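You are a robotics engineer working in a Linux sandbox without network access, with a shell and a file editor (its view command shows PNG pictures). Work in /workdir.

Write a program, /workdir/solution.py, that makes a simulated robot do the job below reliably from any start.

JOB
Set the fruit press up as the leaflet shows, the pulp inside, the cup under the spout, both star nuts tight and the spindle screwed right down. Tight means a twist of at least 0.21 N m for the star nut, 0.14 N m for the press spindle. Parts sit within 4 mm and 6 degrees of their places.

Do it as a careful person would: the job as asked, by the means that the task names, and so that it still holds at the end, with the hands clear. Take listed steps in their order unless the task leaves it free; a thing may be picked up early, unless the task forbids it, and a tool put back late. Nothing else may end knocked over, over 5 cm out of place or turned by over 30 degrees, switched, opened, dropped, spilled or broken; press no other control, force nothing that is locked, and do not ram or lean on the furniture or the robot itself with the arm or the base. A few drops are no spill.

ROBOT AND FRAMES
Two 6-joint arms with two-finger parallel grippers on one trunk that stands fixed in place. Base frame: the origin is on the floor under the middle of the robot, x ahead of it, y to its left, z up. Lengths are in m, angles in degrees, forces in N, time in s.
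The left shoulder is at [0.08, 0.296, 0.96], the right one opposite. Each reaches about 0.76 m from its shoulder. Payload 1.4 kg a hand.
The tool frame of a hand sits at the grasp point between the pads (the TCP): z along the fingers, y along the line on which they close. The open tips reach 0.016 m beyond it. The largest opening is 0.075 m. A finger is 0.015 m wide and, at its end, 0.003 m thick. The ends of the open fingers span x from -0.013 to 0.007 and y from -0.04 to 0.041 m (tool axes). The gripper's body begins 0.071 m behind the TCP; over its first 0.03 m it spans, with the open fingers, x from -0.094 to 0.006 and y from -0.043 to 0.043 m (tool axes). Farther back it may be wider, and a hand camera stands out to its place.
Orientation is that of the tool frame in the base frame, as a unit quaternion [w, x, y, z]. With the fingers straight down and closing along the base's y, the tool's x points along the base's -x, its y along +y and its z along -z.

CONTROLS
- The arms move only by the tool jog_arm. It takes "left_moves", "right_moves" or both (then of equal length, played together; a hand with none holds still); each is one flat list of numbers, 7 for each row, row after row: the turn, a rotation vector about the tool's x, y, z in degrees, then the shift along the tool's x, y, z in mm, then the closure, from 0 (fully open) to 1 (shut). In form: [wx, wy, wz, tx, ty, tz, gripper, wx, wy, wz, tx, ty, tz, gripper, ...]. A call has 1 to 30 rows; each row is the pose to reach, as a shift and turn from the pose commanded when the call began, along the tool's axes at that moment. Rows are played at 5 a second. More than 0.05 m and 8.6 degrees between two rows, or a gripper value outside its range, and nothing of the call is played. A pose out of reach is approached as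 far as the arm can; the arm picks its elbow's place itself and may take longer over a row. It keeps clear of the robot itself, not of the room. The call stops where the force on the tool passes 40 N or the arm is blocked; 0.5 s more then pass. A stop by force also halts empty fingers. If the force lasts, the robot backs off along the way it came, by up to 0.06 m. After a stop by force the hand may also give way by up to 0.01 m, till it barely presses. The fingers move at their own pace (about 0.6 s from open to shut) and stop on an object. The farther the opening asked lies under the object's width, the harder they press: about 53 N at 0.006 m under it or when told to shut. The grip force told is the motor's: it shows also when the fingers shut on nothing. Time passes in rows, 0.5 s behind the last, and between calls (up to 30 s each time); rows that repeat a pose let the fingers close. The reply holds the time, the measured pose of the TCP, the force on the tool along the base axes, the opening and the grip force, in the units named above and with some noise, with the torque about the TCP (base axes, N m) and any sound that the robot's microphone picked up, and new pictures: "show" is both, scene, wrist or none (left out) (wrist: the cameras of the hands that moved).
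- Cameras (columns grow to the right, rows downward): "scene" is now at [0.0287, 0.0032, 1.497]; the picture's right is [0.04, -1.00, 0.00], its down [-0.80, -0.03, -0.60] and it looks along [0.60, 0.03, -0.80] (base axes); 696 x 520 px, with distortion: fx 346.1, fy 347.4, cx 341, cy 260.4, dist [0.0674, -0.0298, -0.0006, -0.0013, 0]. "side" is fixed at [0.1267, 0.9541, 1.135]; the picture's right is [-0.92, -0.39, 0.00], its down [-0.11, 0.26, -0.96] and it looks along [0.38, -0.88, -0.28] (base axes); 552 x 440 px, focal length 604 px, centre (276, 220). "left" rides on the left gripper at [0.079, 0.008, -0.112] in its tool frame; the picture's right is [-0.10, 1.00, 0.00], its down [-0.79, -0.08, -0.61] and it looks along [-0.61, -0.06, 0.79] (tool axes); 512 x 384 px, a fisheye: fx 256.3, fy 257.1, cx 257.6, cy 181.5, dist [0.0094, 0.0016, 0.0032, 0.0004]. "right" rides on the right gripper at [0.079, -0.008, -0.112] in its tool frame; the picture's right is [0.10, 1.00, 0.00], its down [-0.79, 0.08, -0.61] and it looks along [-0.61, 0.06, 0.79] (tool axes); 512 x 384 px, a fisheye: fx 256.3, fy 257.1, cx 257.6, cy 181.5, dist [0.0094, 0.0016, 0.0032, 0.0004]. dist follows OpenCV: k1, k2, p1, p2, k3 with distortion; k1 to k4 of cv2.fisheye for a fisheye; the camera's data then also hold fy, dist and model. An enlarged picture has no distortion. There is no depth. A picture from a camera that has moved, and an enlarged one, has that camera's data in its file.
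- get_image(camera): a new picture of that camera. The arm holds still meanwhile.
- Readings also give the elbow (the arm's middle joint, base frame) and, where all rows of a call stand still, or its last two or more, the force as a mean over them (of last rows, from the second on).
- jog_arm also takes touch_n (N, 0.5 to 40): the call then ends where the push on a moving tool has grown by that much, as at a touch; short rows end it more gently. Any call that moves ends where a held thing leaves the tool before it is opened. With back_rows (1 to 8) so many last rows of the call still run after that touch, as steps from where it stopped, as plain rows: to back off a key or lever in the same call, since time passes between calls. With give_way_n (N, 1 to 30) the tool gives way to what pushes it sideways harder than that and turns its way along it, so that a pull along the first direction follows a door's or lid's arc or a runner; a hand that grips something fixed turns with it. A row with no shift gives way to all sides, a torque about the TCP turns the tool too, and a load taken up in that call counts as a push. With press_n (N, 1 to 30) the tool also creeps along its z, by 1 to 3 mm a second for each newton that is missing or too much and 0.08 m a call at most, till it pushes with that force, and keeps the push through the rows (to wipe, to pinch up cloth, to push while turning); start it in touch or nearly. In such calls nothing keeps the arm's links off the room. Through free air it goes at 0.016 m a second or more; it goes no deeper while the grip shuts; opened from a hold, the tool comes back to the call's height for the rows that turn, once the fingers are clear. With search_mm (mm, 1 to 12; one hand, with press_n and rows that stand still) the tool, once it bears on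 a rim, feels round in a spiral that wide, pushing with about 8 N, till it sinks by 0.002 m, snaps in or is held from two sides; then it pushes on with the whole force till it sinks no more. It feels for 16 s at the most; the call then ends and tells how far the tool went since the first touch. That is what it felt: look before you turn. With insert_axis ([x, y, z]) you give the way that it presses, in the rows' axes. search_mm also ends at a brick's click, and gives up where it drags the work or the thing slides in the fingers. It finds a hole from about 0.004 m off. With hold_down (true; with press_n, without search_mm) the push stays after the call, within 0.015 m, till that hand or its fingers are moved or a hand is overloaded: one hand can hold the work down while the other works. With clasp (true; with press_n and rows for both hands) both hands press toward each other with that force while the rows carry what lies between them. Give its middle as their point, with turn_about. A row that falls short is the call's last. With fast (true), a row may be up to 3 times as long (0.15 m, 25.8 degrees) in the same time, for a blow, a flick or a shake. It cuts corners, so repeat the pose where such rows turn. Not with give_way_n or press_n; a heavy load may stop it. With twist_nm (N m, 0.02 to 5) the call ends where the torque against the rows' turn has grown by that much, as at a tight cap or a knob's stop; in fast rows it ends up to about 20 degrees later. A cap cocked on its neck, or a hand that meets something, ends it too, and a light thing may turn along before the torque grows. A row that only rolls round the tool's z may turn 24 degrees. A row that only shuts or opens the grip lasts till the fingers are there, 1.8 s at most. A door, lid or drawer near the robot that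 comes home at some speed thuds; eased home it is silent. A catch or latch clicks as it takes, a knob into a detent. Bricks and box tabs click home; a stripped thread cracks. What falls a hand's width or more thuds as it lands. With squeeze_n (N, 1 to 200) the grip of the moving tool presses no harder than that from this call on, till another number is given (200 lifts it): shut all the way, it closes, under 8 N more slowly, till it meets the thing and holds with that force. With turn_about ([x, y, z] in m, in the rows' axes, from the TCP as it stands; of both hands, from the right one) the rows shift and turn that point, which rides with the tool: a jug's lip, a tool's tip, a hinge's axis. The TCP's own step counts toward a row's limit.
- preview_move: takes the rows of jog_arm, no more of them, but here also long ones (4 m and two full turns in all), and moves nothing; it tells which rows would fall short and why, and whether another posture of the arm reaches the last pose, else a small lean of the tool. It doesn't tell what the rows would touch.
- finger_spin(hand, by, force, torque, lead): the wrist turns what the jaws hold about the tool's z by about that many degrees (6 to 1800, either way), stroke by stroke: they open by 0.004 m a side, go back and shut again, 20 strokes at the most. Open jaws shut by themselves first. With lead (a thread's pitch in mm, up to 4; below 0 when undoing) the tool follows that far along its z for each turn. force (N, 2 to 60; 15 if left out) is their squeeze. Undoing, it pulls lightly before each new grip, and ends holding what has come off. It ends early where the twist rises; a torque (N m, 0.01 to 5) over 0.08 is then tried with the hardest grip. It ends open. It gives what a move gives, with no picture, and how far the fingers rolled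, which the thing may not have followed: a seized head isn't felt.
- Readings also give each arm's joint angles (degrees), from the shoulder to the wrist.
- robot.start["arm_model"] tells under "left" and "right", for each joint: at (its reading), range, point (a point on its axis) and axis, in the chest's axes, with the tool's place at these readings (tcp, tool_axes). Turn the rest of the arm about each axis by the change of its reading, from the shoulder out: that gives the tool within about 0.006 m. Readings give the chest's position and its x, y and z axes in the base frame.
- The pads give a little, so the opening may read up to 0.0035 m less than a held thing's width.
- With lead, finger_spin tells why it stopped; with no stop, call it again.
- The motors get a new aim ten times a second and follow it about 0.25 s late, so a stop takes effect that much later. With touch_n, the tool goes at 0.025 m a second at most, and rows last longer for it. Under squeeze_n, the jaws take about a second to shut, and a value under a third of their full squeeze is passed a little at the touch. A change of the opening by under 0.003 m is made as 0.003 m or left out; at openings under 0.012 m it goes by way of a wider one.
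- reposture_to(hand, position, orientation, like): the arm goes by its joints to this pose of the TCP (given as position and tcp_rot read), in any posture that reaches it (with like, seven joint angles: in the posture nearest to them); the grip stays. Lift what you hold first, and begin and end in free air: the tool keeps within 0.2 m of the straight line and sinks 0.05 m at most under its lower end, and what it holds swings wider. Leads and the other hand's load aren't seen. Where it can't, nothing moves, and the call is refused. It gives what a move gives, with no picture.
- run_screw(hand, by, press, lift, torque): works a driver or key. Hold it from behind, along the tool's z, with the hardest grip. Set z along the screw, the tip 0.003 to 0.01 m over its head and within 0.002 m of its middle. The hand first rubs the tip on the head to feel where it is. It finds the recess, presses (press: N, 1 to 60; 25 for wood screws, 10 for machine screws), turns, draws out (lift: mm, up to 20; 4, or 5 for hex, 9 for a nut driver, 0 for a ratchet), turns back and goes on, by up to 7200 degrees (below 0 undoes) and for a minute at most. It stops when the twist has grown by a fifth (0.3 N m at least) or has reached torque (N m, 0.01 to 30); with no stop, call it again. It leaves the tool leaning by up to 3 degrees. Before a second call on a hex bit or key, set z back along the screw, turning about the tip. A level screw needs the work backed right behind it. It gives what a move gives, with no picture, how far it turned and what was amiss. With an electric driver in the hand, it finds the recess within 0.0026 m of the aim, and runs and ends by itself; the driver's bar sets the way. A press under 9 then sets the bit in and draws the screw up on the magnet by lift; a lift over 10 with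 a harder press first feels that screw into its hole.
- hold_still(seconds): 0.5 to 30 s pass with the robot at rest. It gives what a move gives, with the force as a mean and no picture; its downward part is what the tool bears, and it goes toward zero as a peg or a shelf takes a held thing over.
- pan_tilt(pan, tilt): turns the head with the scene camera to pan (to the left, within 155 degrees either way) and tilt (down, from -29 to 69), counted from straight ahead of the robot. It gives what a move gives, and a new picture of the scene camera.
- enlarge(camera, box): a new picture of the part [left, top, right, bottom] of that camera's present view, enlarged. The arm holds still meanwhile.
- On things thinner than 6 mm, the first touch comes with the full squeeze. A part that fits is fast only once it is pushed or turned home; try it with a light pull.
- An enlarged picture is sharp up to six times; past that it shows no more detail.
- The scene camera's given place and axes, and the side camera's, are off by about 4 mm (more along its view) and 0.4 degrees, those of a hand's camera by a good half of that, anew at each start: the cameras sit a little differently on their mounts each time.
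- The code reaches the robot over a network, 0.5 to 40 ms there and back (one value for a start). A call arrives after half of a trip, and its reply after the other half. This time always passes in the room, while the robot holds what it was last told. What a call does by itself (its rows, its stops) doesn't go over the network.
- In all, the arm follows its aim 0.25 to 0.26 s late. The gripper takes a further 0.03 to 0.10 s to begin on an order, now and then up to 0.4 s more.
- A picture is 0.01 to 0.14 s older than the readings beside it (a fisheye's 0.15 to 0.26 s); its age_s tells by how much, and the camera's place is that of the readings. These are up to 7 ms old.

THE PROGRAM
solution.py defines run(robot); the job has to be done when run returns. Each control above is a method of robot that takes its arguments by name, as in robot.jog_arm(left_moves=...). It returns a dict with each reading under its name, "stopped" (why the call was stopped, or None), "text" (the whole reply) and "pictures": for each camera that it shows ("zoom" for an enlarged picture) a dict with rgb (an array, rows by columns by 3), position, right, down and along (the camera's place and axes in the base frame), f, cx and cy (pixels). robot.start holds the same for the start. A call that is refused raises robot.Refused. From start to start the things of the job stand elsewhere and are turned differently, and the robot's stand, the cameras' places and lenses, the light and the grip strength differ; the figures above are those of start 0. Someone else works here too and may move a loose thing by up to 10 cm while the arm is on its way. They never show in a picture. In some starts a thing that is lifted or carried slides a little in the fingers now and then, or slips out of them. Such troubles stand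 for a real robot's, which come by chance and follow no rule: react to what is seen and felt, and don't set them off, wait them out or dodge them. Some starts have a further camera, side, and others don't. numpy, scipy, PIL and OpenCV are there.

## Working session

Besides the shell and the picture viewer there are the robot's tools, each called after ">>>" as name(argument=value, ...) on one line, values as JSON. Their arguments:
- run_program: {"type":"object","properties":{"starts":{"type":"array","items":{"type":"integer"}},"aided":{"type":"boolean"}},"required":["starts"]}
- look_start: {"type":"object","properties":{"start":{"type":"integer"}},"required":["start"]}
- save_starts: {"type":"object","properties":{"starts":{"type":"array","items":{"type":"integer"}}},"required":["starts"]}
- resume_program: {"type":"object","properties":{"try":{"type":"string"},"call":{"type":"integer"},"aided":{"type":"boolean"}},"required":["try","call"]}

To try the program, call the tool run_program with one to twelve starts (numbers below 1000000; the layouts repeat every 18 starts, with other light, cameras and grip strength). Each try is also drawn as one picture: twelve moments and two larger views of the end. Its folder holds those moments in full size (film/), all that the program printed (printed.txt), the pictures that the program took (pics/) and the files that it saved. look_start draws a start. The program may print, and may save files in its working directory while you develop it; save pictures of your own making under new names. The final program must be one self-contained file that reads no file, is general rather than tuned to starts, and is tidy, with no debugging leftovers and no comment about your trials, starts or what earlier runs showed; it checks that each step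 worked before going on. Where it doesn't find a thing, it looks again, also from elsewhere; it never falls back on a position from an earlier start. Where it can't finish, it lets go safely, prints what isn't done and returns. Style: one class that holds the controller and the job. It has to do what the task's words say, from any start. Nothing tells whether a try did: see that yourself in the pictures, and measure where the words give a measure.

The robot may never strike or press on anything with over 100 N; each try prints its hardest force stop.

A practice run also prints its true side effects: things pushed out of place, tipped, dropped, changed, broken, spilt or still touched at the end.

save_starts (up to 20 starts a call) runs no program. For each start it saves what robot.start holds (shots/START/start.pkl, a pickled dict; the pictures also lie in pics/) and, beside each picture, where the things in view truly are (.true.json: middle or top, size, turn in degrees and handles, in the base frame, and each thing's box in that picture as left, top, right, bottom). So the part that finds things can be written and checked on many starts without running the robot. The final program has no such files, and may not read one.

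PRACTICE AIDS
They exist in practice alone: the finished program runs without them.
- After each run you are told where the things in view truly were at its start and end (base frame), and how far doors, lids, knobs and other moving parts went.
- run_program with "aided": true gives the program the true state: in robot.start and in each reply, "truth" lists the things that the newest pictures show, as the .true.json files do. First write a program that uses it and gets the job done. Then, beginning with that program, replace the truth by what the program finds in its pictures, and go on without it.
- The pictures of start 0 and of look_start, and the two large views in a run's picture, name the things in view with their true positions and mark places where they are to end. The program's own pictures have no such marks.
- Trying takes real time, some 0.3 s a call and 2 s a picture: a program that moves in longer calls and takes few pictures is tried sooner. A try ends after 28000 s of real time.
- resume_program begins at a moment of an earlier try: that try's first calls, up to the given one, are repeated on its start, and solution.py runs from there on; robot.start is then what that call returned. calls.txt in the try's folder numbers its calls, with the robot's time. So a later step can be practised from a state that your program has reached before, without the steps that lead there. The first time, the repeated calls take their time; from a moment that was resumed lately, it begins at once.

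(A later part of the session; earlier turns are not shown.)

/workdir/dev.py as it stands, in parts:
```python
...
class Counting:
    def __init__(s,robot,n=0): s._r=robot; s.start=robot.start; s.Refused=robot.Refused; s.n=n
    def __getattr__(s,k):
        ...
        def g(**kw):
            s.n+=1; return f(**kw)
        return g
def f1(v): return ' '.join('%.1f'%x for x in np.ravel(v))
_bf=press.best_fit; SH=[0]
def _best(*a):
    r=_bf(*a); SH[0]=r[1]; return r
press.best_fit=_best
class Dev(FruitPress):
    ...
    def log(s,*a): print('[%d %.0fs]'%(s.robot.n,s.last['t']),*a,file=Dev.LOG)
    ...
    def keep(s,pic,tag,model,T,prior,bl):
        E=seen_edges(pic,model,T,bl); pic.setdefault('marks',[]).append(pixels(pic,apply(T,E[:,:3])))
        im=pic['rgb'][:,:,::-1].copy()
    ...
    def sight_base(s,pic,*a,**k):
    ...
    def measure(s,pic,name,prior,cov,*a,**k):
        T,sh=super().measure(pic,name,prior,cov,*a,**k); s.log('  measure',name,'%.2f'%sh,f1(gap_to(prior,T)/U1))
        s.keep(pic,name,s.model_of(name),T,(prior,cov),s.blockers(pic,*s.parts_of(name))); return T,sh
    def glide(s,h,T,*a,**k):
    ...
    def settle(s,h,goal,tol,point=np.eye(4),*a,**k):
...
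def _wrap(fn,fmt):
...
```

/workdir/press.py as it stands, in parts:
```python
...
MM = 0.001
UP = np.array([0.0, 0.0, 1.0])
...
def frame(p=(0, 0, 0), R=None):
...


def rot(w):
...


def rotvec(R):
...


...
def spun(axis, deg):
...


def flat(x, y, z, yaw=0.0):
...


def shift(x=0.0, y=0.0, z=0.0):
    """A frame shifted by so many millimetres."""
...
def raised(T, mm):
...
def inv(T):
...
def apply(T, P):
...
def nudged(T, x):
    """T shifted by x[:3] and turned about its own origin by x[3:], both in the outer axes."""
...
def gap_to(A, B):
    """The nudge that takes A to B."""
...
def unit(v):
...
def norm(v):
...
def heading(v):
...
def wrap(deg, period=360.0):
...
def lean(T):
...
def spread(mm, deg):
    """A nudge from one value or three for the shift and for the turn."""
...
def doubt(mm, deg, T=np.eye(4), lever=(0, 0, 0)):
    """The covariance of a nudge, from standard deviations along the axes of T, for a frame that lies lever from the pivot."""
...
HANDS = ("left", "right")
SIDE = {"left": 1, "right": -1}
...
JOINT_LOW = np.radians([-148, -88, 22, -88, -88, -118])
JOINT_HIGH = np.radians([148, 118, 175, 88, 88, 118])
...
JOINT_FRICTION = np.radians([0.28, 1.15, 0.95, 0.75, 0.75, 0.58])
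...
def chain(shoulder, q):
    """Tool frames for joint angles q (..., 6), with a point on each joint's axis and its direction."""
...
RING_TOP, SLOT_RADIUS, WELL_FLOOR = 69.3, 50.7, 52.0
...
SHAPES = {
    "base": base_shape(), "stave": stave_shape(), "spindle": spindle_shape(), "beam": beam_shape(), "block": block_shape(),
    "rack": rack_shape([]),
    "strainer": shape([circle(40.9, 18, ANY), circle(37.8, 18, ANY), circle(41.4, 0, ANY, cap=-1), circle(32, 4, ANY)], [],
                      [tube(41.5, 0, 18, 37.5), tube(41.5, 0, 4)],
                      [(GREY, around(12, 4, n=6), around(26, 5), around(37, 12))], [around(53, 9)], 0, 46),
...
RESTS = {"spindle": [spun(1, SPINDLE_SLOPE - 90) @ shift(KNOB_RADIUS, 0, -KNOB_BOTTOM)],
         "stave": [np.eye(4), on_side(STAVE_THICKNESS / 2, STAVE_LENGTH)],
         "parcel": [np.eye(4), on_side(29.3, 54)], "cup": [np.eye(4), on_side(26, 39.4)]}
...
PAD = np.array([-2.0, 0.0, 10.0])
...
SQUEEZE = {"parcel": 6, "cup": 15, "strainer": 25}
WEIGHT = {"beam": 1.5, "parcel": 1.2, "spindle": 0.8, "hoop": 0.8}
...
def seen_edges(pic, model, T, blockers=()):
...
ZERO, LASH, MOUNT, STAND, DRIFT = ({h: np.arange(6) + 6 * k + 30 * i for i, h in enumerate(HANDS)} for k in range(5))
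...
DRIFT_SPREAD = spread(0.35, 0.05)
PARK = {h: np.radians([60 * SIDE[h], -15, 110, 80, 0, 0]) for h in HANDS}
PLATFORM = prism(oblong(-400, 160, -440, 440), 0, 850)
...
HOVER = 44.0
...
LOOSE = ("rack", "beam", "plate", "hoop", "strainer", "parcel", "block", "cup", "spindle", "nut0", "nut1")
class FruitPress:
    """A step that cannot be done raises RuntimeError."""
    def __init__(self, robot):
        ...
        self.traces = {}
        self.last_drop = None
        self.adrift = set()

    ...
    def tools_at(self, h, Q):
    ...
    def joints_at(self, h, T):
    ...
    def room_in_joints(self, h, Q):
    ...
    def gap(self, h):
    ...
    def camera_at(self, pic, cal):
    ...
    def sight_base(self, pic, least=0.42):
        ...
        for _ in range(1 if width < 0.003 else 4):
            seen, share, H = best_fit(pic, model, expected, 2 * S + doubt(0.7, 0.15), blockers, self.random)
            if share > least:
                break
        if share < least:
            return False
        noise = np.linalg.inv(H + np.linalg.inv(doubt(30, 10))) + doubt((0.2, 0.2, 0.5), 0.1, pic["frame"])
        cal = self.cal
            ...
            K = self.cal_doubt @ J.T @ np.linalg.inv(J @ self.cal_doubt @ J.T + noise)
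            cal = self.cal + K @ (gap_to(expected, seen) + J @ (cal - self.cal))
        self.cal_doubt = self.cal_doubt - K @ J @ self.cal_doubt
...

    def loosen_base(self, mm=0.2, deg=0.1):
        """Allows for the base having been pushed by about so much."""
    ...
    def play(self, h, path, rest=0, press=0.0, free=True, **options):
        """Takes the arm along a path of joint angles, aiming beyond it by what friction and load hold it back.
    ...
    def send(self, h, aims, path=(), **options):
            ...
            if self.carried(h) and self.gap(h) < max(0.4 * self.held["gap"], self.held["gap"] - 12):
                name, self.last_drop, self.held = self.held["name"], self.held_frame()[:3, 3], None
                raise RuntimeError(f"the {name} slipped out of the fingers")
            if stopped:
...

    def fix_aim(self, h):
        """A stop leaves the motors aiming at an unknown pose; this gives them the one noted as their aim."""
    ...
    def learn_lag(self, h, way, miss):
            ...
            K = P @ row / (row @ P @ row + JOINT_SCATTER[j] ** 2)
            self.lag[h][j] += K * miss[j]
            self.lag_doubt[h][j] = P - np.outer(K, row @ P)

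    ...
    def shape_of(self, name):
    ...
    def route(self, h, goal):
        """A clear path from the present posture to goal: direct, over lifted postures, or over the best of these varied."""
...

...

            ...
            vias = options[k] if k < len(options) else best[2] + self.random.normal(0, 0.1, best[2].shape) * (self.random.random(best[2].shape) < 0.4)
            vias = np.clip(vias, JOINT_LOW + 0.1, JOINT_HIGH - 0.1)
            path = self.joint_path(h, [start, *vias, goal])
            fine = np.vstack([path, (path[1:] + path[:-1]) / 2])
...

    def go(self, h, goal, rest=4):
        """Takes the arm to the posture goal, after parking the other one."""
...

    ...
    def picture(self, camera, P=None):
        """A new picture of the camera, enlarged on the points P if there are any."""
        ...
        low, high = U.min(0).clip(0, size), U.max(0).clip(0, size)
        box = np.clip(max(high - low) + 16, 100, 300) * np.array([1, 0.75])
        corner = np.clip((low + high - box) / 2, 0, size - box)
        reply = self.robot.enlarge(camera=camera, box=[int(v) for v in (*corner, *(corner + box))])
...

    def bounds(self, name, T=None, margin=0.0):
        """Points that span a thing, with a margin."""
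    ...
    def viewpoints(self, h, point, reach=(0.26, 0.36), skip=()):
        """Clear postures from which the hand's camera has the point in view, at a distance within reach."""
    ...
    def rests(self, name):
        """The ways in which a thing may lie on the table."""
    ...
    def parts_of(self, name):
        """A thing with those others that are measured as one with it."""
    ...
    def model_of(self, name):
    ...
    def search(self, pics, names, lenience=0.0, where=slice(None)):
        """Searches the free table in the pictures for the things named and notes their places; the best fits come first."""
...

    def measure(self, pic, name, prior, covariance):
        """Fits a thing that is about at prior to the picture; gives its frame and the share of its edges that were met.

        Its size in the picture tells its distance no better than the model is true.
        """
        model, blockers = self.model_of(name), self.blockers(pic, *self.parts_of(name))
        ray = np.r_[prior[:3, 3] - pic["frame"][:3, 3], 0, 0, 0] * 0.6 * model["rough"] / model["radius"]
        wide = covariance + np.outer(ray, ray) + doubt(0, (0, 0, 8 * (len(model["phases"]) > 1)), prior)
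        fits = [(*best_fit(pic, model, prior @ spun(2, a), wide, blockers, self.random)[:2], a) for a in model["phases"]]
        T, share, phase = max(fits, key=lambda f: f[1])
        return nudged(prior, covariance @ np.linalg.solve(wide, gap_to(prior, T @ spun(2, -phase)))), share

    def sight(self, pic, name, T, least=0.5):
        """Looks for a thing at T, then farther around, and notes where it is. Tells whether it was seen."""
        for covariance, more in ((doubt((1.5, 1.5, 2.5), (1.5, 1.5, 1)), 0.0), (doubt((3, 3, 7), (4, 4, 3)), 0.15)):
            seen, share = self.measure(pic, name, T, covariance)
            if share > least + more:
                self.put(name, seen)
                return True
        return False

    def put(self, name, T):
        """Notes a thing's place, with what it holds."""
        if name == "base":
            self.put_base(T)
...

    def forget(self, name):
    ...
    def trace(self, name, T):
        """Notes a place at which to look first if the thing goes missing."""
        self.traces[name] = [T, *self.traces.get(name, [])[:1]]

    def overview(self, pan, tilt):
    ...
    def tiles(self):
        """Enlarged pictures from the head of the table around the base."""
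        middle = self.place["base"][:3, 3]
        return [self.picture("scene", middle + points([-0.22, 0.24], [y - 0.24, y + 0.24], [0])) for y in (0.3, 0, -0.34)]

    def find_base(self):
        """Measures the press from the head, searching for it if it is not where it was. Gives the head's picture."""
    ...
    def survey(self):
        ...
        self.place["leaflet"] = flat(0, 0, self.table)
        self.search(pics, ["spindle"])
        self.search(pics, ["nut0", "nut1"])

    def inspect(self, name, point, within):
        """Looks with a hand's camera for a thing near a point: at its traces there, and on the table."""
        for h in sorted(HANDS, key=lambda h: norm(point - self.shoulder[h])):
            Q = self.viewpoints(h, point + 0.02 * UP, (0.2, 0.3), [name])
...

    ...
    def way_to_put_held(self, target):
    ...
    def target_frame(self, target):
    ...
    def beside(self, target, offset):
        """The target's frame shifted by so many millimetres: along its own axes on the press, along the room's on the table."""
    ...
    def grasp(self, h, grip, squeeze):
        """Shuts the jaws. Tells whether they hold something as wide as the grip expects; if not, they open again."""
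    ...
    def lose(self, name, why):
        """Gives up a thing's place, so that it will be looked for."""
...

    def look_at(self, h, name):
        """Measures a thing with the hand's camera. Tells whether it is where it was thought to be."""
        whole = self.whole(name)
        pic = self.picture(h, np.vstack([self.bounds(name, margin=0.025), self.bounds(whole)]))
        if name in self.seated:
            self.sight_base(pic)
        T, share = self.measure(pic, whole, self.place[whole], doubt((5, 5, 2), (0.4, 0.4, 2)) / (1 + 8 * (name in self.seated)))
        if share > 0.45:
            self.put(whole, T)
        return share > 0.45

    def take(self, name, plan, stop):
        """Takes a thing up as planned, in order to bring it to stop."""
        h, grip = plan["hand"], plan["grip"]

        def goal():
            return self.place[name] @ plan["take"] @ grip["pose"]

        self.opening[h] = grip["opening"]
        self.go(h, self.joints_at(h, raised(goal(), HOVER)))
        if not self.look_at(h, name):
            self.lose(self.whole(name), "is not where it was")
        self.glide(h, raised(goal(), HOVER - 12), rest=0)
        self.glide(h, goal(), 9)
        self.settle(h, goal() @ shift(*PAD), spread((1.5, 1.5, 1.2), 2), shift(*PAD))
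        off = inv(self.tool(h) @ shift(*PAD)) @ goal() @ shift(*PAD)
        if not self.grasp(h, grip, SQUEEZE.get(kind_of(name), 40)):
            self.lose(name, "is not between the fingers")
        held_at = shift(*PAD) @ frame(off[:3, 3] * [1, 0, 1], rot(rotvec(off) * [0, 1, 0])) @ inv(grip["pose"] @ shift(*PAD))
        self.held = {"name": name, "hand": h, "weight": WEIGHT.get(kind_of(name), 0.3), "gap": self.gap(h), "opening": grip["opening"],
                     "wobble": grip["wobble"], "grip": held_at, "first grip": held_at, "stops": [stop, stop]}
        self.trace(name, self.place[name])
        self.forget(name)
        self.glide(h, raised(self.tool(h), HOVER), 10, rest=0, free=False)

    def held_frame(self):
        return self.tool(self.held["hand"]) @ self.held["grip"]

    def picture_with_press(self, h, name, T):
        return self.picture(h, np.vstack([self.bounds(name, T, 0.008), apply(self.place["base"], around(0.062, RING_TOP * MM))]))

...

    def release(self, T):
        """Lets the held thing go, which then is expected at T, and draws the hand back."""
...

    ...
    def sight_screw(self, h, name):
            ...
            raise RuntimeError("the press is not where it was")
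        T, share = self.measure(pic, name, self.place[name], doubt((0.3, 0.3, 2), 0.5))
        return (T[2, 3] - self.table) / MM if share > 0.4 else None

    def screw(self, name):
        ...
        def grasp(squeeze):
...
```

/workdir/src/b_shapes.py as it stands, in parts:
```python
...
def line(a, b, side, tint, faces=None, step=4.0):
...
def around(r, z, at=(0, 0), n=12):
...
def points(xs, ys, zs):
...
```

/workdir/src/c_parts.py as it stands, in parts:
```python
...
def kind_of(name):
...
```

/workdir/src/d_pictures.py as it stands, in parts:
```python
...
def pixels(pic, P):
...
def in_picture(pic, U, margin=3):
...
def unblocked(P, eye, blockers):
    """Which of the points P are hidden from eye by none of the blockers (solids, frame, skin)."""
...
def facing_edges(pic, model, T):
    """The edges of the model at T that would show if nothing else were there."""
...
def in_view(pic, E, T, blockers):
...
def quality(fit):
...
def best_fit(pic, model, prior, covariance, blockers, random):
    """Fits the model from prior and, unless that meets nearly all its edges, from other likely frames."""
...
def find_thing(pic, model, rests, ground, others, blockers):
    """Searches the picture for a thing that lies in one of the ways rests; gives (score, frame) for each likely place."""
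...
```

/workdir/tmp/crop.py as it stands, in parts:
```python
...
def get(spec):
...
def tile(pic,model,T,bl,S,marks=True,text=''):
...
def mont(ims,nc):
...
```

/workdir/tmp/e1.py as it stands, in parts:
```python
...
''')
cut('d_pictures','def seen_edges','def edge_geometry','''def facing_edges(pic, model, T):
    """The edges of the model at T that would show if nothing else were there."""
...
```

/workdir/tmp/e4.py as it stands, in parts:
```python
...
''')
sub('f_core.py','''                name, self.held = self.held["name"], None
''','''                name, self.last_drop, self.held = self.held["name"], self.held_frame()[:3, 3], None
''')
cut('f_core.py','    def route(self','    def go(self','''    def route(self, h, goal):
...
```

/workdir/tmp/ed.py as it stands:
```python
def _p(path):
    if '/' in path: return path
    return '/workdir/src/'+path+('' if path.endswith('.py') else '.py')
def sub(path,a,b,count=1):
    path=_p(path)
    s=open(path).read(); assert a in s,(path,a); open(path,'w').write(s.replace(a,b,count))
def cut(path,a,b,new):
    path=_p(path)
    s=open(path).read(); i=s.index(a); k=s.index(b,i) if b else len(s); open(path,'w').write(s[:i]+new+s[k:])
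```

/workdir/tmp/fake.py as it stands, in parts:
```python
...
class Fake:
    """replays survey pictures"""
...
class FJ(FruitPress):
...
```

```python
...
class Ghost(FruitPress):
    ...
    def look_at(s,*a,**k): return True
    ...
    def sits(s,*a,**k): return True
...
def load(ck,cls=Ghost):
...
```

```bash
cd /workdir && ls shots/0 shots/0/pics | head -20; python3 -c "
import json,glob
f=sorted(glob.glob('shots/0/pics/*scene*.true.json'))[0]
d=json.load(open(f)); print(json.dumps(d)[:1500])"; ls runs | tail -14; ls runs/023_start20
```

```text
shots/0:
pics
start.pkl

shots/0/pics:
000_left.json
000_left.png
000_left.true.json
000_right.json
000_right.png
000_right.true.json
000_scene.json
000_scene.png
000_scene.true.json
000_side.json
000_side.png
000_side.true.json
{"time_s": 0.0, "things": [{"name": "press base", "centre": [0.566, 0.052, 0.838], "size": [0.208, 0.208, 0.197], "yaw": 90.0, "tilt": 0, "foot_top_z": [0.74, 0.937], "box": [288, 224, 372, 303]}, {"name": "oak stave", "centre": [0.458, 0.413, 0.791], "size": [0.024, 0.009, 0.09], "yaw": -107.0, "tilt": 0, "foot_top_z": [0.746, 0.836]}, {"name": "oak stave", "centre": [0.447, 0.378, 0.791], "size": [0.024, 0.009, 0.09], "yaw": -107.0, "tilt": 0, "foot_top_z": [0.746, 0.836], "box": [183, 281, 198, 302]}, {"name": "oak stave", "centre": [0.436, 0.344, 0.791], "size": [0.024, 0.009, 0.09], "yaw": -107.0, "tilt": 0, "foot_top_z": [0.746, 0.836], "box": [190, 284, 211, 306]}, {"name": "oak stave", "centre": [0.426, 0.31, 0.791], "size": [0.024, 0.009, 0.09], "yaw": -107.0, "tilt": 0, "foot_top_z": [0.746, 0.836], "box": [204, 289, 225, 311]}, {"name": "oak stave", "centre": [0.415, 0.275, 0.791], "size": [0.024, 0.009, 0.09], "yaw": -107.0, "tilt": 0, "foot_top_z": [0.746, 0.836], "box": [219, 293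, 239, 315]}, {"name": "oak stave", "centre": [0.507, 0.397, 0.791], "size": [0.024, 0.009, 0.09], "yaw": -107.0, "tilt": 0, "foot_top_z": [0.746, 0.836]}, {"name": "oak stave", "centre": [0.497, 0.363, 0.791], "size": [0.024, 0.009, 0.09], "yaw": -107.0, "tilt": 0, "foot_top_z": [0.746, 0.836], "box": [201, 265, 210, 284]}, {"name": "oak stave", "centre": [0.486, 0.329, 0.791], "size": [0.024, 0.009, 0.09], "yaw": -107.0, "tilt": 0, "foot_top_z": [0.746, 0.836], "box": [204, 266, 223, 2
022_start8
022_start9
023_start19
023_start20
023_start21
023_start22
023_start23
023_start24
023_start25
023_start26
023_start27
023_start28
023_start29
023_start30
calls.txt
ck
film
film.png
fit
log.txt
pics
printed.txt
solution.py
watchdog.txt
```

```bash
cd /workdir/tmp && cat > e2.py <<'EOF'
from ed import *
# ---- core
sub('f_core','''            seen, share, H = best_fit(pic, model, expected, 2 * S + doubt(0.7, 0.15), blockers, self.random)
            if share > least:
                break
        if share < least:
            return False
        noise = np.linalg.inv(H + np.linalg.inv(doubt(30, 10)))''','''            fit = best_fit(pic, model, expected, 2 * S + doubt(0.7, 0.15), blockers, self.random)
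            if fit["share"] > least:
                break
        else:
            return False
        noise = np.linalg.inv(fit["information"] + np.linalg.inv(doubt(30, 10)))''')
sub('f_core','gap_to(expected, seen) + J','gap_to(expected, fit["frame"]) + J')
sub('f_core','''            self.lag[h][j] += K * miss[j]
''','''            lag = self.lag[h][j] + K * np.clip(miss[j], -0.01, 0.01)
            self.lag[h][j] = np.clip(lag, [-0.01, 0.6 * JOINT_FRICTION[j]], [0.01, 1.6 * JOINT_FRICTION[j]])
''')
sub('f_core','''            vias = np.clip(vias, JOINT_LOW + 0.1, JOINT_HIGH - 0.1)
''','''            vias = np.clip(vias, JOINT_LOW + 0.08 + self.cal[ZERO[h]], JOINT_HIGH - 0.08 + self.cal[ZERO[h]])
''')
cut('f_core','    def go(self','','''    def travel(self, h, goal, rest):
        for _ in range(3):
            if h in self.adrift:
                self.fix_aim(h)
            if self.play(h, self.route(h, goal), rest):
                return
        raise RuntimeError("the arm is blocked")

    def go(self, h, goal, rest=4):
        """Takes the arm to the posture goal, after parking the other one."""
        self.park(HANDS[h == "left"])
        self.travel(h, goal, rest)

    def parked(self, h):
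        return np.abs(self.q[h] - PARK[h]).max() < math.radians(10)

    def park(self, *hands):
        for h in hands:
            if not self.parked(h):
                self.travel(h, PARK[h] + self.cal[ZERO[h]], 0)
''')
sub('f_core','PARK = {h: np.radians([60 * SIDE[h], -15, 110, 80, 0, 0])','PARK = {h: np.radians([60 * SIDE[h], -15, 110, 80, 0, 0])')
# ---- seeing
cut('g_see','    def measure(self','    def put(self','''    def measure(self, pic, name, prior, covariance):
        """Fits a thing that is about at prior to the picture; the fit also tells what doubt is left.

        Its size in the picture tells its distance no better than the model is true.
        """
        model, blockers = self.model_of(name), self.blockers(pic, *self.parts_of(name))
        ray = np.r_[prior[:3, 3] - pic["frame"][:3, 3], 0, 0, 0] * 0.6 * model["rough"] / model["radius"]
        wide = covariance + np.outer(ray, ray) + doubt(0, (0, 0, 8 * (len(model["phases"]) > 1)), prior)
        fits = {a: best_fit(pic, model, prior @ spun(2, a), wide, blockers, self.random) for a in model["phases"]}
        phase = max(fits, key=lambda a: quality(fits[a]))
        fit, gain = fits[phase], covariance @ np.linalg.inv(wide)
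        left = covariance - gain @ covariance + gain @ np.linalg.inv(np.linalg.inv(wide) + fit["information"]) @ gain.T
        return dict(fit, frame=nudged(prior, gain @ gap_to(prior, fit["frame"] @ spun(2, -phase))), doubt=(left + left.T) / 2)

    def sight(self, pic, name, T, least=0.5):
        """Looks for a thing at T, then farther around, and notes where it is. Tells whether it was seen."""
        for covariance, more in ((doubt((1.5, 1.5, 2.5), (1.5, 1.5, 1)), 0.0), (doubt((3, 3, 7), (4, 4, 3)), 0.15)):
            fit = self.measure(pic, name, T, covariance)
            if fit["share"] > least + more:
                self.put(name, fit["frame"])
                return True
        return False

''')
sub('g_see','self.traces[name] = [T, *self.traces.get(name, [])[:1]]','self.traces[name] = [T, *[B for B in self.traces.get(name, []) if norm((T - B)[:3, 3]) > 0.004][:2]]')
sub('g_see','''        box = np.clip(max(high - low) + 16, 100, 300) * np.array([1, 0.75])
''','''        box = np.clip(max((high - low) / (1, 1 if camera in HANDS else 0.75)) + 16, 100, 300) * np.array([1, 0.75])
''')
sub('g_see','''        return [self.picture("scene", middle + points([-0.22, 0.24], [y - 0.24, y + 0.24], [0])) for y in (0.3, 0, -0.34)]
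''','''        return [self.picture("scene", middle + points(xs, [y - 0.2, y + 0.2], [0]))
                for xs in ((-0.25, 0.06), (-0.02, 0.36)) for y in (0.3, 0, -0.32)]
''')
sub('j_screw','''        T, share = self.measure(pic, name, self.place[name], doubt((0.3, 0.3, 2), 0.5))
        return (T[2, 3] - self.table) / MM if share > 0.4 else None
''','''        fit = self.measure(pic, name, self.place[name], doubt((0.3, 0.3, 2), 0.5))
        return (fit["frame"][2, 3] - self.table) / MM if fit["share"] > 0.4 else None
''')
EOF
python3 e2.py && cd .. && cat tmp/vis.py tmp/ghost.py
```

```text
import sys; sys.path[:0]=['/workdir/tmp','/workdir']
from press import *
import glob,json,pickle,time
import cam
np.set_printoptions(suppress=True,linewidth=200,precision=2)
def load(f):
    p=cam.load(f); p['frame']=camera_frame(p); return p
def truth(s,name):
    o={}
    for f in glob.glob(f'/workdir/shots/{s}/pics/*.true.json'):
        for t in json.load(open(f))['things']:
            if t['name']==name: o[tuple(t['centre'])]=t
    return list(o.values())
def base_true(s):
    t=truth(s,'press base')[0]; return flat(*t['centre'][:2],0.74,t['yaw']-90)@frame((-0.030,0,0))
def draw(pic,items,sc=1.5,bl=()):
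    im=cv2.resize(pic['rgb'][:,:,::-1],None,fx=sc,fy=sc,interpolation=cv2.INTER_CUBIC)
    for m,T,*c in items:
        E=seen_edges(pic,m,T,bl); U=pixels(pic,apply(T,E[:,:3]))*sc-.5
        for u in U: cv2.circle(im,(int(u[0]*8),int(u[1]*8)),7,c[0] if c else (0,255,0),-1,cv2.LINE_AA,3)
    return im
def grid(ims,nc,f='tmp/m.png'):
    h=max(i.shape[0] for i in ims); w=max(i.shape[1] for i in ims); g=np.zeros((h*-(-len(ims)//nc),w*nc,3),np.uint8)
    for k,i in enumerate(ims): g[k//nc*h:k//nc*h+i.shape[0],k%nc*w:k%nc*w+i.shape[1]]=i
    cv2.imwrite(f,g)
PAL=np.array([[0,0,0],[255,255,255],[0,0,255],[40,40,40],[0,220,255],[30,80,140],[220,170,130]],np.uint8)
def scene(s): return load(sorted(glob.glob(f'/workdir/survey/{s}/*scene.png'))[-1])
def rectified(p,im,z=.75,step=.002):
    Y,X=np.meshgrid(np.arange(.62,-.62,-step),np.arange(.84,.12,-step)); return sample(im,pixels(p,np.stack([X,Y,0*X+z],-1)))
import sys; sys.path.insert(0,'/workdir')
from dev import *
import dev
press.print=print
class Nothing:
    n=0; Refused=KeyError
class Ghost(FruitPress):
    """perfect execution, no vision"""
    V=True
    def log(s,*a):
        if s.V: print(*a)
    def send(s,h,aims,path=(),**o):
        if len(path): s.q[h]=path[-1]-s.cal[ZERO[h]]+s.cal[LASH[h]]*s.lash_side[h]; s.cal[DRIFT[h]]=0; s.rows=getattr(s,'rows',0)+len(aims)
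        s.last[h+'_finger_gap']=(s.opening[h] or s._w)*MM
        return not o.get('twist_nm')
    def learn_lag(s,*a): pass
    def take(s,name,plan,stop): s._w=plan['grip']['width']; return super().take(name,plan,stop)
    def close(s,h,sq): s.opening[h]=0; s.last[h+'_finger_gap']=s._w*MM; return s._w
    def look_at(s,*a,**k): return True
    def look_in_hand(s,*a,**k): return True
    def sits(s,*a,**k): return True
    def sight_screw(s,*a,**k): return None
    def sweep(s,name):
        r=super().sweep(name); s._w=r[1]['width']; s._t=0; s.log('sweep',name,r[0],tilt_of(r[1]),r[2]); return r
    def twist(s,*a): s._t+=.15; return s._t
    def find(s,name): raise RuntimeError('missing '+name)
    def fit_spindle(s): s.persist(s.advance,'spindle',SEATS['spindle'])
    def prepare(s): return True
    def persist(s,attempt,*a):
        for k in range(4):
            if attempt(*a): return
        raise RuntimeError('loop')
    def choose(s,name,t):
        t0=time.process_time(); r=super().choose(name,t); s.trail=getattr(s,'trail',[])+[(name,dev.slotno(r[1]),r[0],time.process_time()-t0)]
        s.log(f"CHOOSE {name} -> {dev.slotno(r[1])} {say(r[0])} at {f1(s.place[name][:2,3]*1e3)}"); return r
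def load(ck,cls=Ghost):
    d,n=pickle.load(open('/workdir/runs/'+ck,'rb')); j=cls.__new__(cls); j.__dict__.update(d); j.robot=Nothing(); j.shapes.update(SHAPES); j.last=dict(j.last)
    j.__dict__.update({k:v for k,v in dict(traces={},last_drop=None,adrift=set()).items() if k not in d}); return j
def nearest(j,h,q,opening,carried=None):
    out={}; place=dict(j.place)
    for n in place: out[n]=j.clearance(h,q,opening,[m for m in place if m!=n],carried)[0]*1e3
    out['none']=j.clearance(h,q,opening,list(place),carried)[0]*1e3
    return {k:round(float(v),1) for k,v in sorted(out.items(),key=lambda x:x[1])[:3]}
```

```bash
cd /workdir/tmp && cat > e3.py <<'EOF'
from ed import *
# ---- finding
sub('f_core','''        self.last_drop = None
''','')
sub('f_core','''                name, self.last_drop, self.held = self.held["name"], self.held_frame()[:3, 3], None
''','''                name, self.held = self.held["name"], None
                self.trace(name, flat(*self.tool(h)[:2, 3], self.table) @ self.rests(name)[0])
''')
sub('g_see','''        for covariance, more in ((doubt((1.5, 1.5, 2.5), (1.5, 1.5, 1)), 0.0), (doubt((3, 3, 7), (4, 4, 3)), 0.15)):
            fit = self.measure(pic, name, T, covariance)
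            if fit["share"] > least + more:
''','''        for mm, deg, more in (((1.5, 1.5, 2.5), (1.5, 1.5, 1), 0.0), ((3, 3, 7), (4, 4, 3), 0.15), ((7, 7, 10), (9, 9, 6), 0.25)):
            fit = self.measure(pic, name, T, doubt(mm, deg))
            if fit["share"] > least + more and (not more or fit["merit"] > 0.6):
''')
cut('g_see','    def inspect(self','','''    def near(self, point, within):
        return np.linalg.norm((self.ground - point)[:, :2], axis=1) < within

    def inspect(self, name, point, within):
        """Looks with a hand's camera for a thing near a point: at its traces there, and on the table."""
        for h in sorted(HANDS, key=lambda h: norm(point - self.shoulder[h])):
            Q = self.viewpoints(h, point + 0.02 * UP, (0.2, 0.3), [name])
            if len(Q):
                self.go(h, Q[np.argmax(np.minimum(self.room_in_joints(h, Q), 15) + self.random.random(len(Q)))], 5)
                pic = self.picture(h, point + np.vstack([around(within + 0.03, 0), around(within + 0.03, 0.04)]))
                return (any(self.sight(pic, name, T) for T in self.traces.get(name, []) if norm(T[:3, 3] - point) < within)
                        or self.search([pic], [name], 0.15, self.near(point, within)))
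        return False

    def likely_spots(self, pics, name):
        """The points on the table, best first, where something in the pictures resembles the thing."""
        where = np.ones(len(self.ground), bool)
        for _ in range(3):
            if not self.search(pics, [name], 0.3, where):
                return
            point = np.r_[self.bounds(name).mean(0)[:2], self.table]
            where &= ~self.near(point, 0.03)
            self.forget(name)
            yield point

    def find(self, name):
        """Looks for a thing from the head, then with the hands: where it seems to be, where it was, and where the head cannot see."""
        self.park(*HANDS)
        pic, traces, base = self.find_base(), self.traces.get(name, []), self.place["base"][:3, 3]
        if any(self.sight(self.picture("scene", self.bounds(name, T, 0.02)), name, T, 0.6) for T in traces):
            return
        unseen = [(0.22, y, self.table) for y in (0, 0.15, -0.15, 0.3, -0.3)] + [base + p for p in around(0.17, 0, n=6)]
        spots = itertools.chain(((point, 0.06) for point in self.likely_spots([*self.tiles(), pic], name)),
                                ((np.array(point), 0.11) for point in [T[:3, 3] for T in traces] * 2 + unseen))
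        if not any(self.inspect(name, point, within) for point, within in spots):
            raise RuntimeError(f"the {name} is not to be found")
''')
sub('g_see','''        self.search(pics, ["spindle"])
        self.search(pics, ["nut0", "nut1"])
''','''        self.search(pics, ["spindle"])
        self.search(pics, ["nut0", "nut1"])
        for name in [n for n in LOOSE if n not in self.place]:
            any(self.search([self.picture("scene", point + around(0.08, 0))], [name], 0.0, self.near(point, 0.04))
                for point in self.likely_spots(pics, name))
''')
# ---- handling
cut('i_handle','    def look_at(self','    def release(self','''    def look_at(self, h, name):
        """Measures a thing with the hand's camera; one that is not where it was thought to be is given up."""
        whole = self.whole(name)
        pic = self.picture(h, np.vstack([self.bounds(name, margin=0.025), self.bounds(whole)]))
        if name in self.seated:
            self.sight_base(pic)
        lever = (self.place[whole][:3, 3] - self.bounds(whole).mean(0)) * [1, 1, 0]
        covariance = doubt((5, 5, 2), (0.4, 0.4, 2 + 3 * (lean(self.place[whole]) > 45)), lever=lever)
        fit = self.measure(pic, whole, self.place[whole], covariance / (1 + 8 * (name in self.seated)))
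        if fit["share"] < 0.45:
            self.lose(whole, "is not where it was")
        self.put(whole, fit["frame"])

    def reach_around(self, h, name, grip):
        """Brings the open jaws down around a thing, to the tool frame grip in the thing's own. Gives the pads' miss."""
        pads = shift(*PAD)
        self.go(h, self.joints_at(h, raised(self.place[name] @ grip, HOVER)))
        for attempt in range(3):
            self.look_at(h, name)
            goal = self.place[name] @ grip
            over = min(HOVER - 10, 10 + (self.bounds(name)[:, 2].max() - (goal @ pads)[2, 3]) / MM)
            self.glide(h, raised(goal, over), 9)
            self.settle(h, raised(goal, over) @ pads, spread((2, 2, 3), 2.5), pads, 3)
            self.glide(h, goal, 6, free=False)
            if (self.tool(h) @ pads)[2, 3] - (goal @ pads)[2, 3] < (4 + 2 * attempt) * MM:
                self.settle(h, goal @ pads, spread((1.5, 1.5, 1.2), 2), pads, 3)
                return inv(self.tool(h) @ pads) @ goal @ pads
            self.glide(h, raised(goal, HOVER), 9)
        self.lose(name, "is in the fingers' way")

    def take(self, name, plan, stop):
        """Takes a thing up as planned, in order to bring it to stop."""
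        h, grip = plan["hand"], plan["grip"]
        self.opening[h] = grip["opening"]
        miss = self.reach_around(h, name, plan["take"] @ grip["pose"])
        if not self.grasp(h, grip, SQUEEZE.get(kind_of(name), 40)):
            self.lose(name, "is not between the fingers")
        held_at = shift(*PAD) @ frame(miss[:3, 3] * [1, 0, 1], rot(rotvec(miss) * [0, 1, 0])) @ inv(grip["pose"] @ shift(*PAD))
        self.held = {"name": name, "hand": h, "weight": WEIGHT.get(kind_of(name), 0.3), "gap": self.gap(h), "opening": grip["opening"],
                     "wobble": np.array(grip["wobble"]), "grip": held_at, "stops": [stop, stop]}
        self.held["doubt"] = self.slip((1.5, 1.0, 1.5), 1.0)
        self.trace(name, self.place[name])
        self.trace(name, self.target_frame(stop))
        self.forget(name)
        self.glide(h, raised(self.tool(h), HOVER), 10, rest=0, free=False)

    def held_frame(self):
        return self.tool(self.held["hand"]) @ self.held["grip"]

    def slip(self, mm, wobbles):
        """The doubt, in the tool's axes, about a held thing that may have shifted and rocked so much between the pads."""
        return doubt(mm, wobbles * self.held["wobble"], lever=self.held["grip"][:3, 3] - PAD * MM)

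    def measure_held(self, pic):
        """Improves what is known of how the thing is held. One that does not fit there may have slid in the fingers."""
        held, tool = self.held, self.tool(self.held["hand"])
        axes = np.kron(np.eye(2), tool[:3, :3])
        fit = self.measure(pic, held["name"], self.held_frame(), axes @ held["doubt"] @ axes.T)
        if fit["share"] < 0.8:
            wide = held["doubt"] + self.slip((5, 0.5, 5), np.array([2, 4, 1]))
            slid = self.measure(pic, held["name"], self.held_frame(), axes @ wide @ axes.T)
            fit = slid if quality(slid) > quality(fit) + 0.1 else fit
        if fit["share"] > 0.4:
            held["grip"], held["doubt"] = inv(tool) @ fit["frame"], axes.T @ fit["doubt"] @ axes
        held["doubt"] = held["doubt"] + self.slip(0.25, 0.2)

    def picture_with_press(self, h, name, T):
        return self.picture(h, np.vstack([self.bounds(name, T, 0.008), apply(self.place["base"], around(0.062, RING_TOP * MM))]))

    def look_in_hand(self, with_press):
        """Measures the held thing, and the press if that is where it goes, in one picture."""
        h, name = self.held["hand"], self.held["name"]
        if with_press:
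            pic = self.picture_with_press(h, name, self.held_frame())
            if not self.sight_base(pic) and not self.sight_base(self.picture(h, self.bounds("base"))):
                raise RuntimeError("the press is not where it was")
            pic["frame"] = self.camera_at(pic, self.cal)
        else:
            pic = self.picture(h, self.bounds(name, self.held_frame(), 0.008))
        self.measure_held(pic)

    def barest_posture(self, h, goal):
        """The posture on the way to goal in which the least clutter shows behind the held thing."""
        path, outline = self.route(h, goal), self.bounds(self.held["name"], self.held["grip"], 0.006)[::4]
        things = [(self.shape_of(n)["solids"], T, -4 * MM) for n, T in self.place.items()] + [([PLATFORM], np.eye(4), 0.0)]
        behind = self.camera_place[h] + 6 * (outline - self.camera_place[h])
        bare = [unblocked(apply(T, behind), apply(T, self.camera_place[h]), things).mean() for T in self.tools_at(h, path)]
        return path[np.argmax(bare + np.linspace(0, 0.05, len(path)))]

    def seen_inside(self, home, entry):
        """Tells whether a picture shows the held thing within its guide, which ends at the frame home."""
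        pic = self.picture_with_press(self.held["hand"], self.held["name"], self.held_frame())
        base = self.measure(pic, "base", self.place["base"], doubt(2, 0.5))
        part = self.measure(pic, self.held["name"], self.held_frame(), doubt((1, 1, 2), 1.5))
        off = gap_to(home, self.place["base"] @ inv(base["frame"]) @ part["frame"])[:3] / MM
        return min(base["share"], part["share"]) > 0.4 and off[2] < entry - 3 and norm(off[:2]) < 2.5

    def lower(self, target):
        """Brings the held thing into its place.

        The camera is least sure along its line of sight, so a thing that does not enter is offered again along that line.
        """
        h, name, plan = self.held["hand"], self.held["name"], self.way_to_put_held(target)
        if not plan:
            raise RuntimeError(f"the {name} cannot be put down as it is held")
        entry, inside, on_press = target["entry"], max(plan["drop"], target["entry"] - 6), not target.get("loose")

        def part_at(*offset):
            return self.beside(target, offset) @ plan["put"]

        def tool_at(*offset):
            return part_at(*offset) @ inv(self.held["grip"])

        def sinks_to(z, slack):
            self.glide(h, tool_at(*spot, z), 4, free=False, press=0.5)
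            short = (self.held_frame()[2, 3] - part_at(*spot, z)[2, 3]) / MM
            return short < slack or self.seen_inside(part_at(target["slide"], 0, 0), entry) if on_press else short < 5

        self.go(h, self.barest_posture(h, self.joints_at(h, tool_at(*plan["approach"][0]))))
        self.look_in_hand(False)
        self.go(h, self.joints_at(h, tool_at(*plan["approach"][0])))
        self.look_in_hand(on_press)
        for offset in plan["approach"][1:]:
            self.glide(h, tool_at(*offset), 7, rest=0)
        sight = unit(apply(inv(self.target_frame(target)) @ tool_at(0, 0, 0), self.camera_place[h])[:2])
        tolerance = spread((target["play"], target["play"], 1.2), (1.2, 1.2, 1.5 if self.shape_of(name)["period"] else 20))
        for attempt, along in enumerate((0, 0, 1.8, -1.8, 3.4, -3.4)):
            spot = sight * along + (target["slide"], 0)
            self.glide(h, tool_at(*spot, entry + 3), 7)
            self.look_in_hand(on_press)
            self.settle(h, part_at(*spot, entry + 3), tolerance, self.held["grip"])
            entered = sinks_to(inside, 1.8)
            if not entered and attempt:
                circle = [tool_at(*p) for p in around(1.8, inside - 2, spot, 10)]
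                self.play(h, self.joints_at(h, circle), free=False, press=1.0)
                entered = sinks_to(inside, 1.8)
            if entered and (inside == plan["drop"] or sinks_to(plan["drop"], 2.5)):
                if target["slide"]:
                    self.glide(h, tool_at(-1.5, 0, 0), 3, free=False, press=0.5)
                return
            self.loosen_base()
            self.held["doubt"] = self.held["doubt"] + self.slip((0.7, 0.2, 0.7), 0.8)
        raise RuntimeError(f"the {name} does not go in")

''')
EOF
python3 e3.py && cd .. && ./build.sh && python3 - <<'EOF'
import re
s=open('/workdir/dev.py').read()
s=s.replace("r=_bf(*a); SH[0]=r[1]; return r","r=_bf(*a); SH[0]=r['share']; return r")
s=s.replace("E=seen_edges(pic,model,T,bl);","E=seen_edges(pic,model,T,bl);")
s=s.replace("def f1(v)","def seen_edges(pic,m,T,bl): return in_view(pic,facing_edges(pic,m,T),T,bl)\ndef f1(v)")
s=s.replace("""        T,sh=super().measure(pic,name,prior,cov,*a,**k); s.log('  measure',name,'%.2f'%sh,f1(gap_to(prior,T)/U1))
        s.keep(pic,name,s.model_of(name),T,(prior,cov),s.blockers(pic,*s.parts_of(name))); return T,sh""",
"""        f=super().measure(pic,name,prior,cov,*a,**k); T=f['frame']; s.log('  measure',name,'%.2f/%.2f'%(f['share'],f['merit']),f1(gap_to(prior,T)/U1))
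        s.keep(pic,name,s.model_of(name),T,(prior,cov),s.blockers(pic,*s.parts_of(name))); return f""")
s=s.replace("s.n+=1; return f(**kw)","""s.n+=1; r=f(**kw)
            if r.get('truth'): s.truth=r['truth']
            return r""")
s=s.replace("s.Refused=robot.Refused; s.n=n","s.Refused=robot.Refused; s.n=n; s.truth=None; s.base=None")
s+='''
TRUE={'stave':('stave',45),'strainer':('strainer',9),'parcel':('pulp',27),'hoop':('hoop',8),'plate':('plate',17),'beam':('beam',12)}
def versus(s,name,T,h):
    """estimate minus truth, relative to the base: along the camera's level line of sight, across it, up"""
    tr=s.robot.truth
    if not tr or kind_of(name) not in TRUE: return ''
    tr=tr['things'] if isinstance(tr,dict) else tr
    b=[t for t in tr if t['name']=='press base']; s.robot.base=b[0] if b else s.robot.base
    if not s.robot.base: return ''
    key,z=TRUE[kind_of(name)]; c=apply(T,[0,0,z*MM]); B=s.place['base']; off=np.array(s.robot.base['centre'])-apply(B,[.03,0,.0985])
    ts=[t for t in tr if key in t['name']]
    if not ts: return ''
    t=min(ts,key=lambda t:norm(np.array(t['centre'])-c)); e=(c+off-t['centre'])/MM; u=unit((c-apply(s.tool(h),s.camera_place[h]))*[1,1,0])
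    return f"TRUTH {name} {f1([e@u,e@np.cross(UP,u),e[2]])} tilt {t['tilt']} est {lean(T):.1f} off {f1(off/MM)}"
_wrap('measure_held',lambda s,r,pic:'  held '+f1(np.sqrt(np.diag(s.held['doubt']))/U1)+' '+versus(s,s.held['name'],s.held_frame(),s.held['hand']))
_wrap('look_at',lambda s,r,h,name:'  looked '+versus(s,name,s.place[name],h))
_wrap('sits',lambda s,r,h,name,t:f"SITS {name} {r} "+(f1(gap_to(s.target_frame(t),s.place[name])[:3]/MM)+' target'+versus(s,name,s.target_frame(t),h)))
'''
open('/workdir/dev.py','w').write(s)
for f in ('tmp/vis.py','tmp/crop.py'):
    s=open('/workdir/'+f).read()
    if 'def seen_edges' not in s: s=s.replace("from press import *\n","from press import *\ndef seen_edges(pic,m,T,bl): return in_view(pic,facing_edges(pic,m,T),T,bl)\n",1)
    open('/workdir/'+f,'w').write(s)
s=open('/workdir/tmp/ghost.py').read()
s=s.replace("    def sits(s","    def barest_posture(s,h,goal): return FruitPress.barest_posture(s,h,goal)\n    def sits(s")
open('/workdir/tmp/ghost.py','w').write(s)
EOF
python3 -c "
import json,glob
print({t['name']:t['size'] for f in glob.glob('shots/0/pics/*.true.json') for t in json.load(open(f))['things']})"
cp tmp/found2.pkl tmp/found_023.pkl; cd tmp; time timeout 550 python3 sv.py
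```

```text
{'press base': [0.208, 0.208, 0.197], 'oak stave': [0.024, 0.009, 0.09], 'strainer dish': [0.083, 0.083, 0.018], 'apple pulp parcel': [0.06, 0.06, 0.054], 'top hoop': [0.125, 0.125, 0.016], 'pressing plate': [0.089, 0.089, 0.034], 'cross beam': [0.204, 0.03, 0.024]}
3 missing [] ['spindle:14', 'nut0:183', 'nut1:181']
0 missing [] []
1 missing [] ['spindle:17']
4 missing [] []
2 missing [] []
5 missing [] ['nut0:79', 'nut1:77']
6 missing [] []
9 missing [] ['spindle:146', 'nut0:163', 'nut1:161']
7 missing [] []
10 missing [] ['parcel:6']
8 missing [] ['spindle:127']
11 missing [] []
12 missing [] ['spindle:15', 'nut0:74', 'nut1:73']
15 missing [] ['spindle:9']
13 missing ['nut1'] ['nut1:gone']
16 missing [] ['nut0:64', 'nut1:65']
14 missing [] ['spindle:7']
17 missing [] []
real	1m37.748s
user	3m7.997s
sys	0m1.688s
```

```bash
cd /workdir/tmp && cat > t.py <<'EOF'
from fake import *
import crop
A=pickle.load(open('found_023.pkl','rb')); B=pickle.load(open('found2.pkl','rb')); ims=[]
for k in range(18):
    a,b=A[k][0],B[k][0]
    print(k,[(n,round(norm((a[n]-b[n])[:3,3])*1e3)) for n in ('base',*LOOSE) if n in a and n in b and norm((a[n]-b[n])[:3,3])>.006 and n[:3]!='nut'],end='; ')
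    j=FJ(Fake(k)); j.place=dict(b); j.overview(0,56); pics=j.tiles()
    p=max(pics[:-1],key=lambda p:in_picture(p,pixels(p,j.bounds('spindle',margin=.02))).mean())
    ims.append(crop.tile(p,SHAPES['spindle'],b['spindle'],[],200,1,str(k)))
crop.mont(ims,6)
EOF
timeout 300 python3 t.py
```

```text
0 []; 1 [('spindle', 13)]; 2 []; 3 []; 4 []; 5 []; 6 []; 7 []; 8 [('spindle', 119)]; 9 []; 10 []; 11 []; 12 []; 13 []; 14 []; 15 []; 16 []; 17 []; 
```

View /workdir/tmp/m.png

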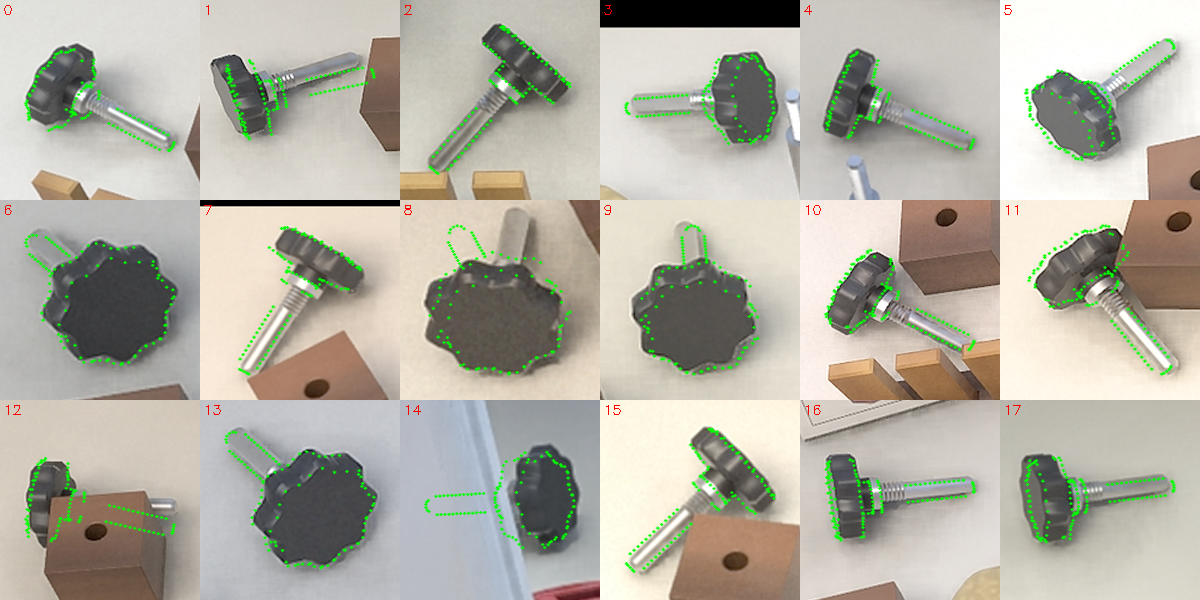

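```bash
cd /workdir/tmp && cat > t.py <<'EOF'
from fake import *
import crop
ims=[]
for f in sorted(glob.glob('/workdir/runs/02[23]_*/fit/*_spindle.pkl')):
    pic,tag,model,prior,T,bl=pickle.load(open(f,'rb'))
    if lean(T)<60 or T[2,3]>.76 or pic['camera']=='scene': continue
    m=SHAPES['spindle']; c=apply(T,[0,0,.076]); g=points(np.arange(-.06,.06,.004),np.arange(-.06,.06,.004),[0])+[c[0],c[1],T[2,3]-RESTS['spindle'][0][2,3]]
    t0=time.time(); r=sorted(find_thing(pic,m,RESTS['spindle'],g,[],bl),key=lambda x:-x[0])
    if not r: print(f,'none'); continue
    o=next((x[0] for x in r if abs(wrap(heading(x[1][:3,2])-heading(r[0][1][:3,2])))>20),0)
    print(f[14:-12],'%.2f next %.2f dyaw %.0f'%(r[0][0],o,wrap(heading(r[0][1][:3,2])-heading(T[:3,2]))),'%.1fs'%(time.time()-t0))
    ims.append(crop.tile(pic,m,r[0][1],bl,200,1,f[18:-12]))
crop.mont(ims[:24],6)
EOF
timeout 500 python3 t.py
```

```text
022_start3/fit/0546 1.36 next 1.19 dyaw 3 0.8s
022_start5/fit/0553 1.19 next 1.18 dyaw -21 0.8s
022_start5/fit/0566 1.21 next 1.18 dyaw 8 0.8s
022_start5/fit/0576 1.40 next 1.38 dyaw 159 0.7s
022_start5/fit/0584 1.05 next 1.02 dyaw -16 0.6s
022_start6/fit/0574 1.65 next 1.32 dyaw -159 0.7s
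022_start6/fit/0586 1.36 next 1.33 dyaw -173 0.7s
022_start6/fit/0598 1.38 next 1.25 dyaw -14 0.8s
022_start6/fit/0607 1.25 next 1.24 dyaw 159 0.7s
022_start6/fit/0615 1.69 next 0.99 dyaw -0 0.6s
022_start9/fit/0548 1.43 next 1.22 dyaw -142 0.7s
022_start9/fit/0560 1.44 next 1.08 dyaw 11 0.7s
023_start19/fit/0599 1.16 next 1.08 dyaw -169 0.7s
023_start20/fit/0573 1.42 next 1.05 dyaw -0 0.7s
023_start21/fit/0661 1.30 next 1.18 dyaw 9 0.7s
023_start22/fit/0603 1.67 next 0.98 dyaw -0 0.7s
023_start23/fit/0874 1.25 next 0.98 dyaw -14 0.7s
023_start23/fit/0986 1.12 next 0.99 dyaw -15 0.7s
023_start23/fit/0994 1.29 next 0.92 dyaw 0 0.7s
023_start23/fit/1004 1.27 next 0.97 dyaw 1 0.6s
023_start23/fit/1017 1.28 next 0.98 dyaw -2 0.6s
023_start23/fit/1032 1.31 next 1.28 dyaw -11 0.7s
023_start23/fit/1047 1.18 next 1.11 dyaw -99 0.7s
023_start23/fit/1062 1.33 next 1.24 dyaw -11 0.8s
023_start23/fit/1077 1.48 next 1.00 dyaw 4 0.6s
023_start24/fit/0560 1.24 next 0.97 dyaw -10 0.7s
023_start26/fit/0594 1.20 next 1.16 dyaw -4 0.8s
023_start26/fit/0608 1.36 next 1.14 dyaw 105 0.7s
023_start26/fit/0623 1.56 next 1.49 dyaw 59 0.7s
023_start26/fit/0625 1.49 next 1.15 dyaw 84 0.7s
023_start26/fit/0640 1.31 next 1.12 dyaw 8 0.8s
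023_start26/fit/0655 1.10 next 1.10 dyaw -170 0.7s
/workdir/runs/023_start26/fit/0704_spindle.pkl none
/workdir/runs/023_start26/fit/0706_spindle.pkl none
/workdir/runs/023_start26/fit/0739_spindle.pkl none
/workdir/runs/023_start26/fit/0741_spindle.pkl none
023_start26/fit/0777 0.61 next 0.56 dyaw 170 0.3s
023_start29/fit/0628 1.17 next 0.98 dyaw -8 0.7s
023_start29/fit/0731 1.52 next 0.97 dyaw 2 0.7s
023_start29/fit/0737 1.20 next 0.94 dyaw 2 0.7s
023_start30/fit/0696 1.18 next 0.92 dyaw 161 0.7s
```

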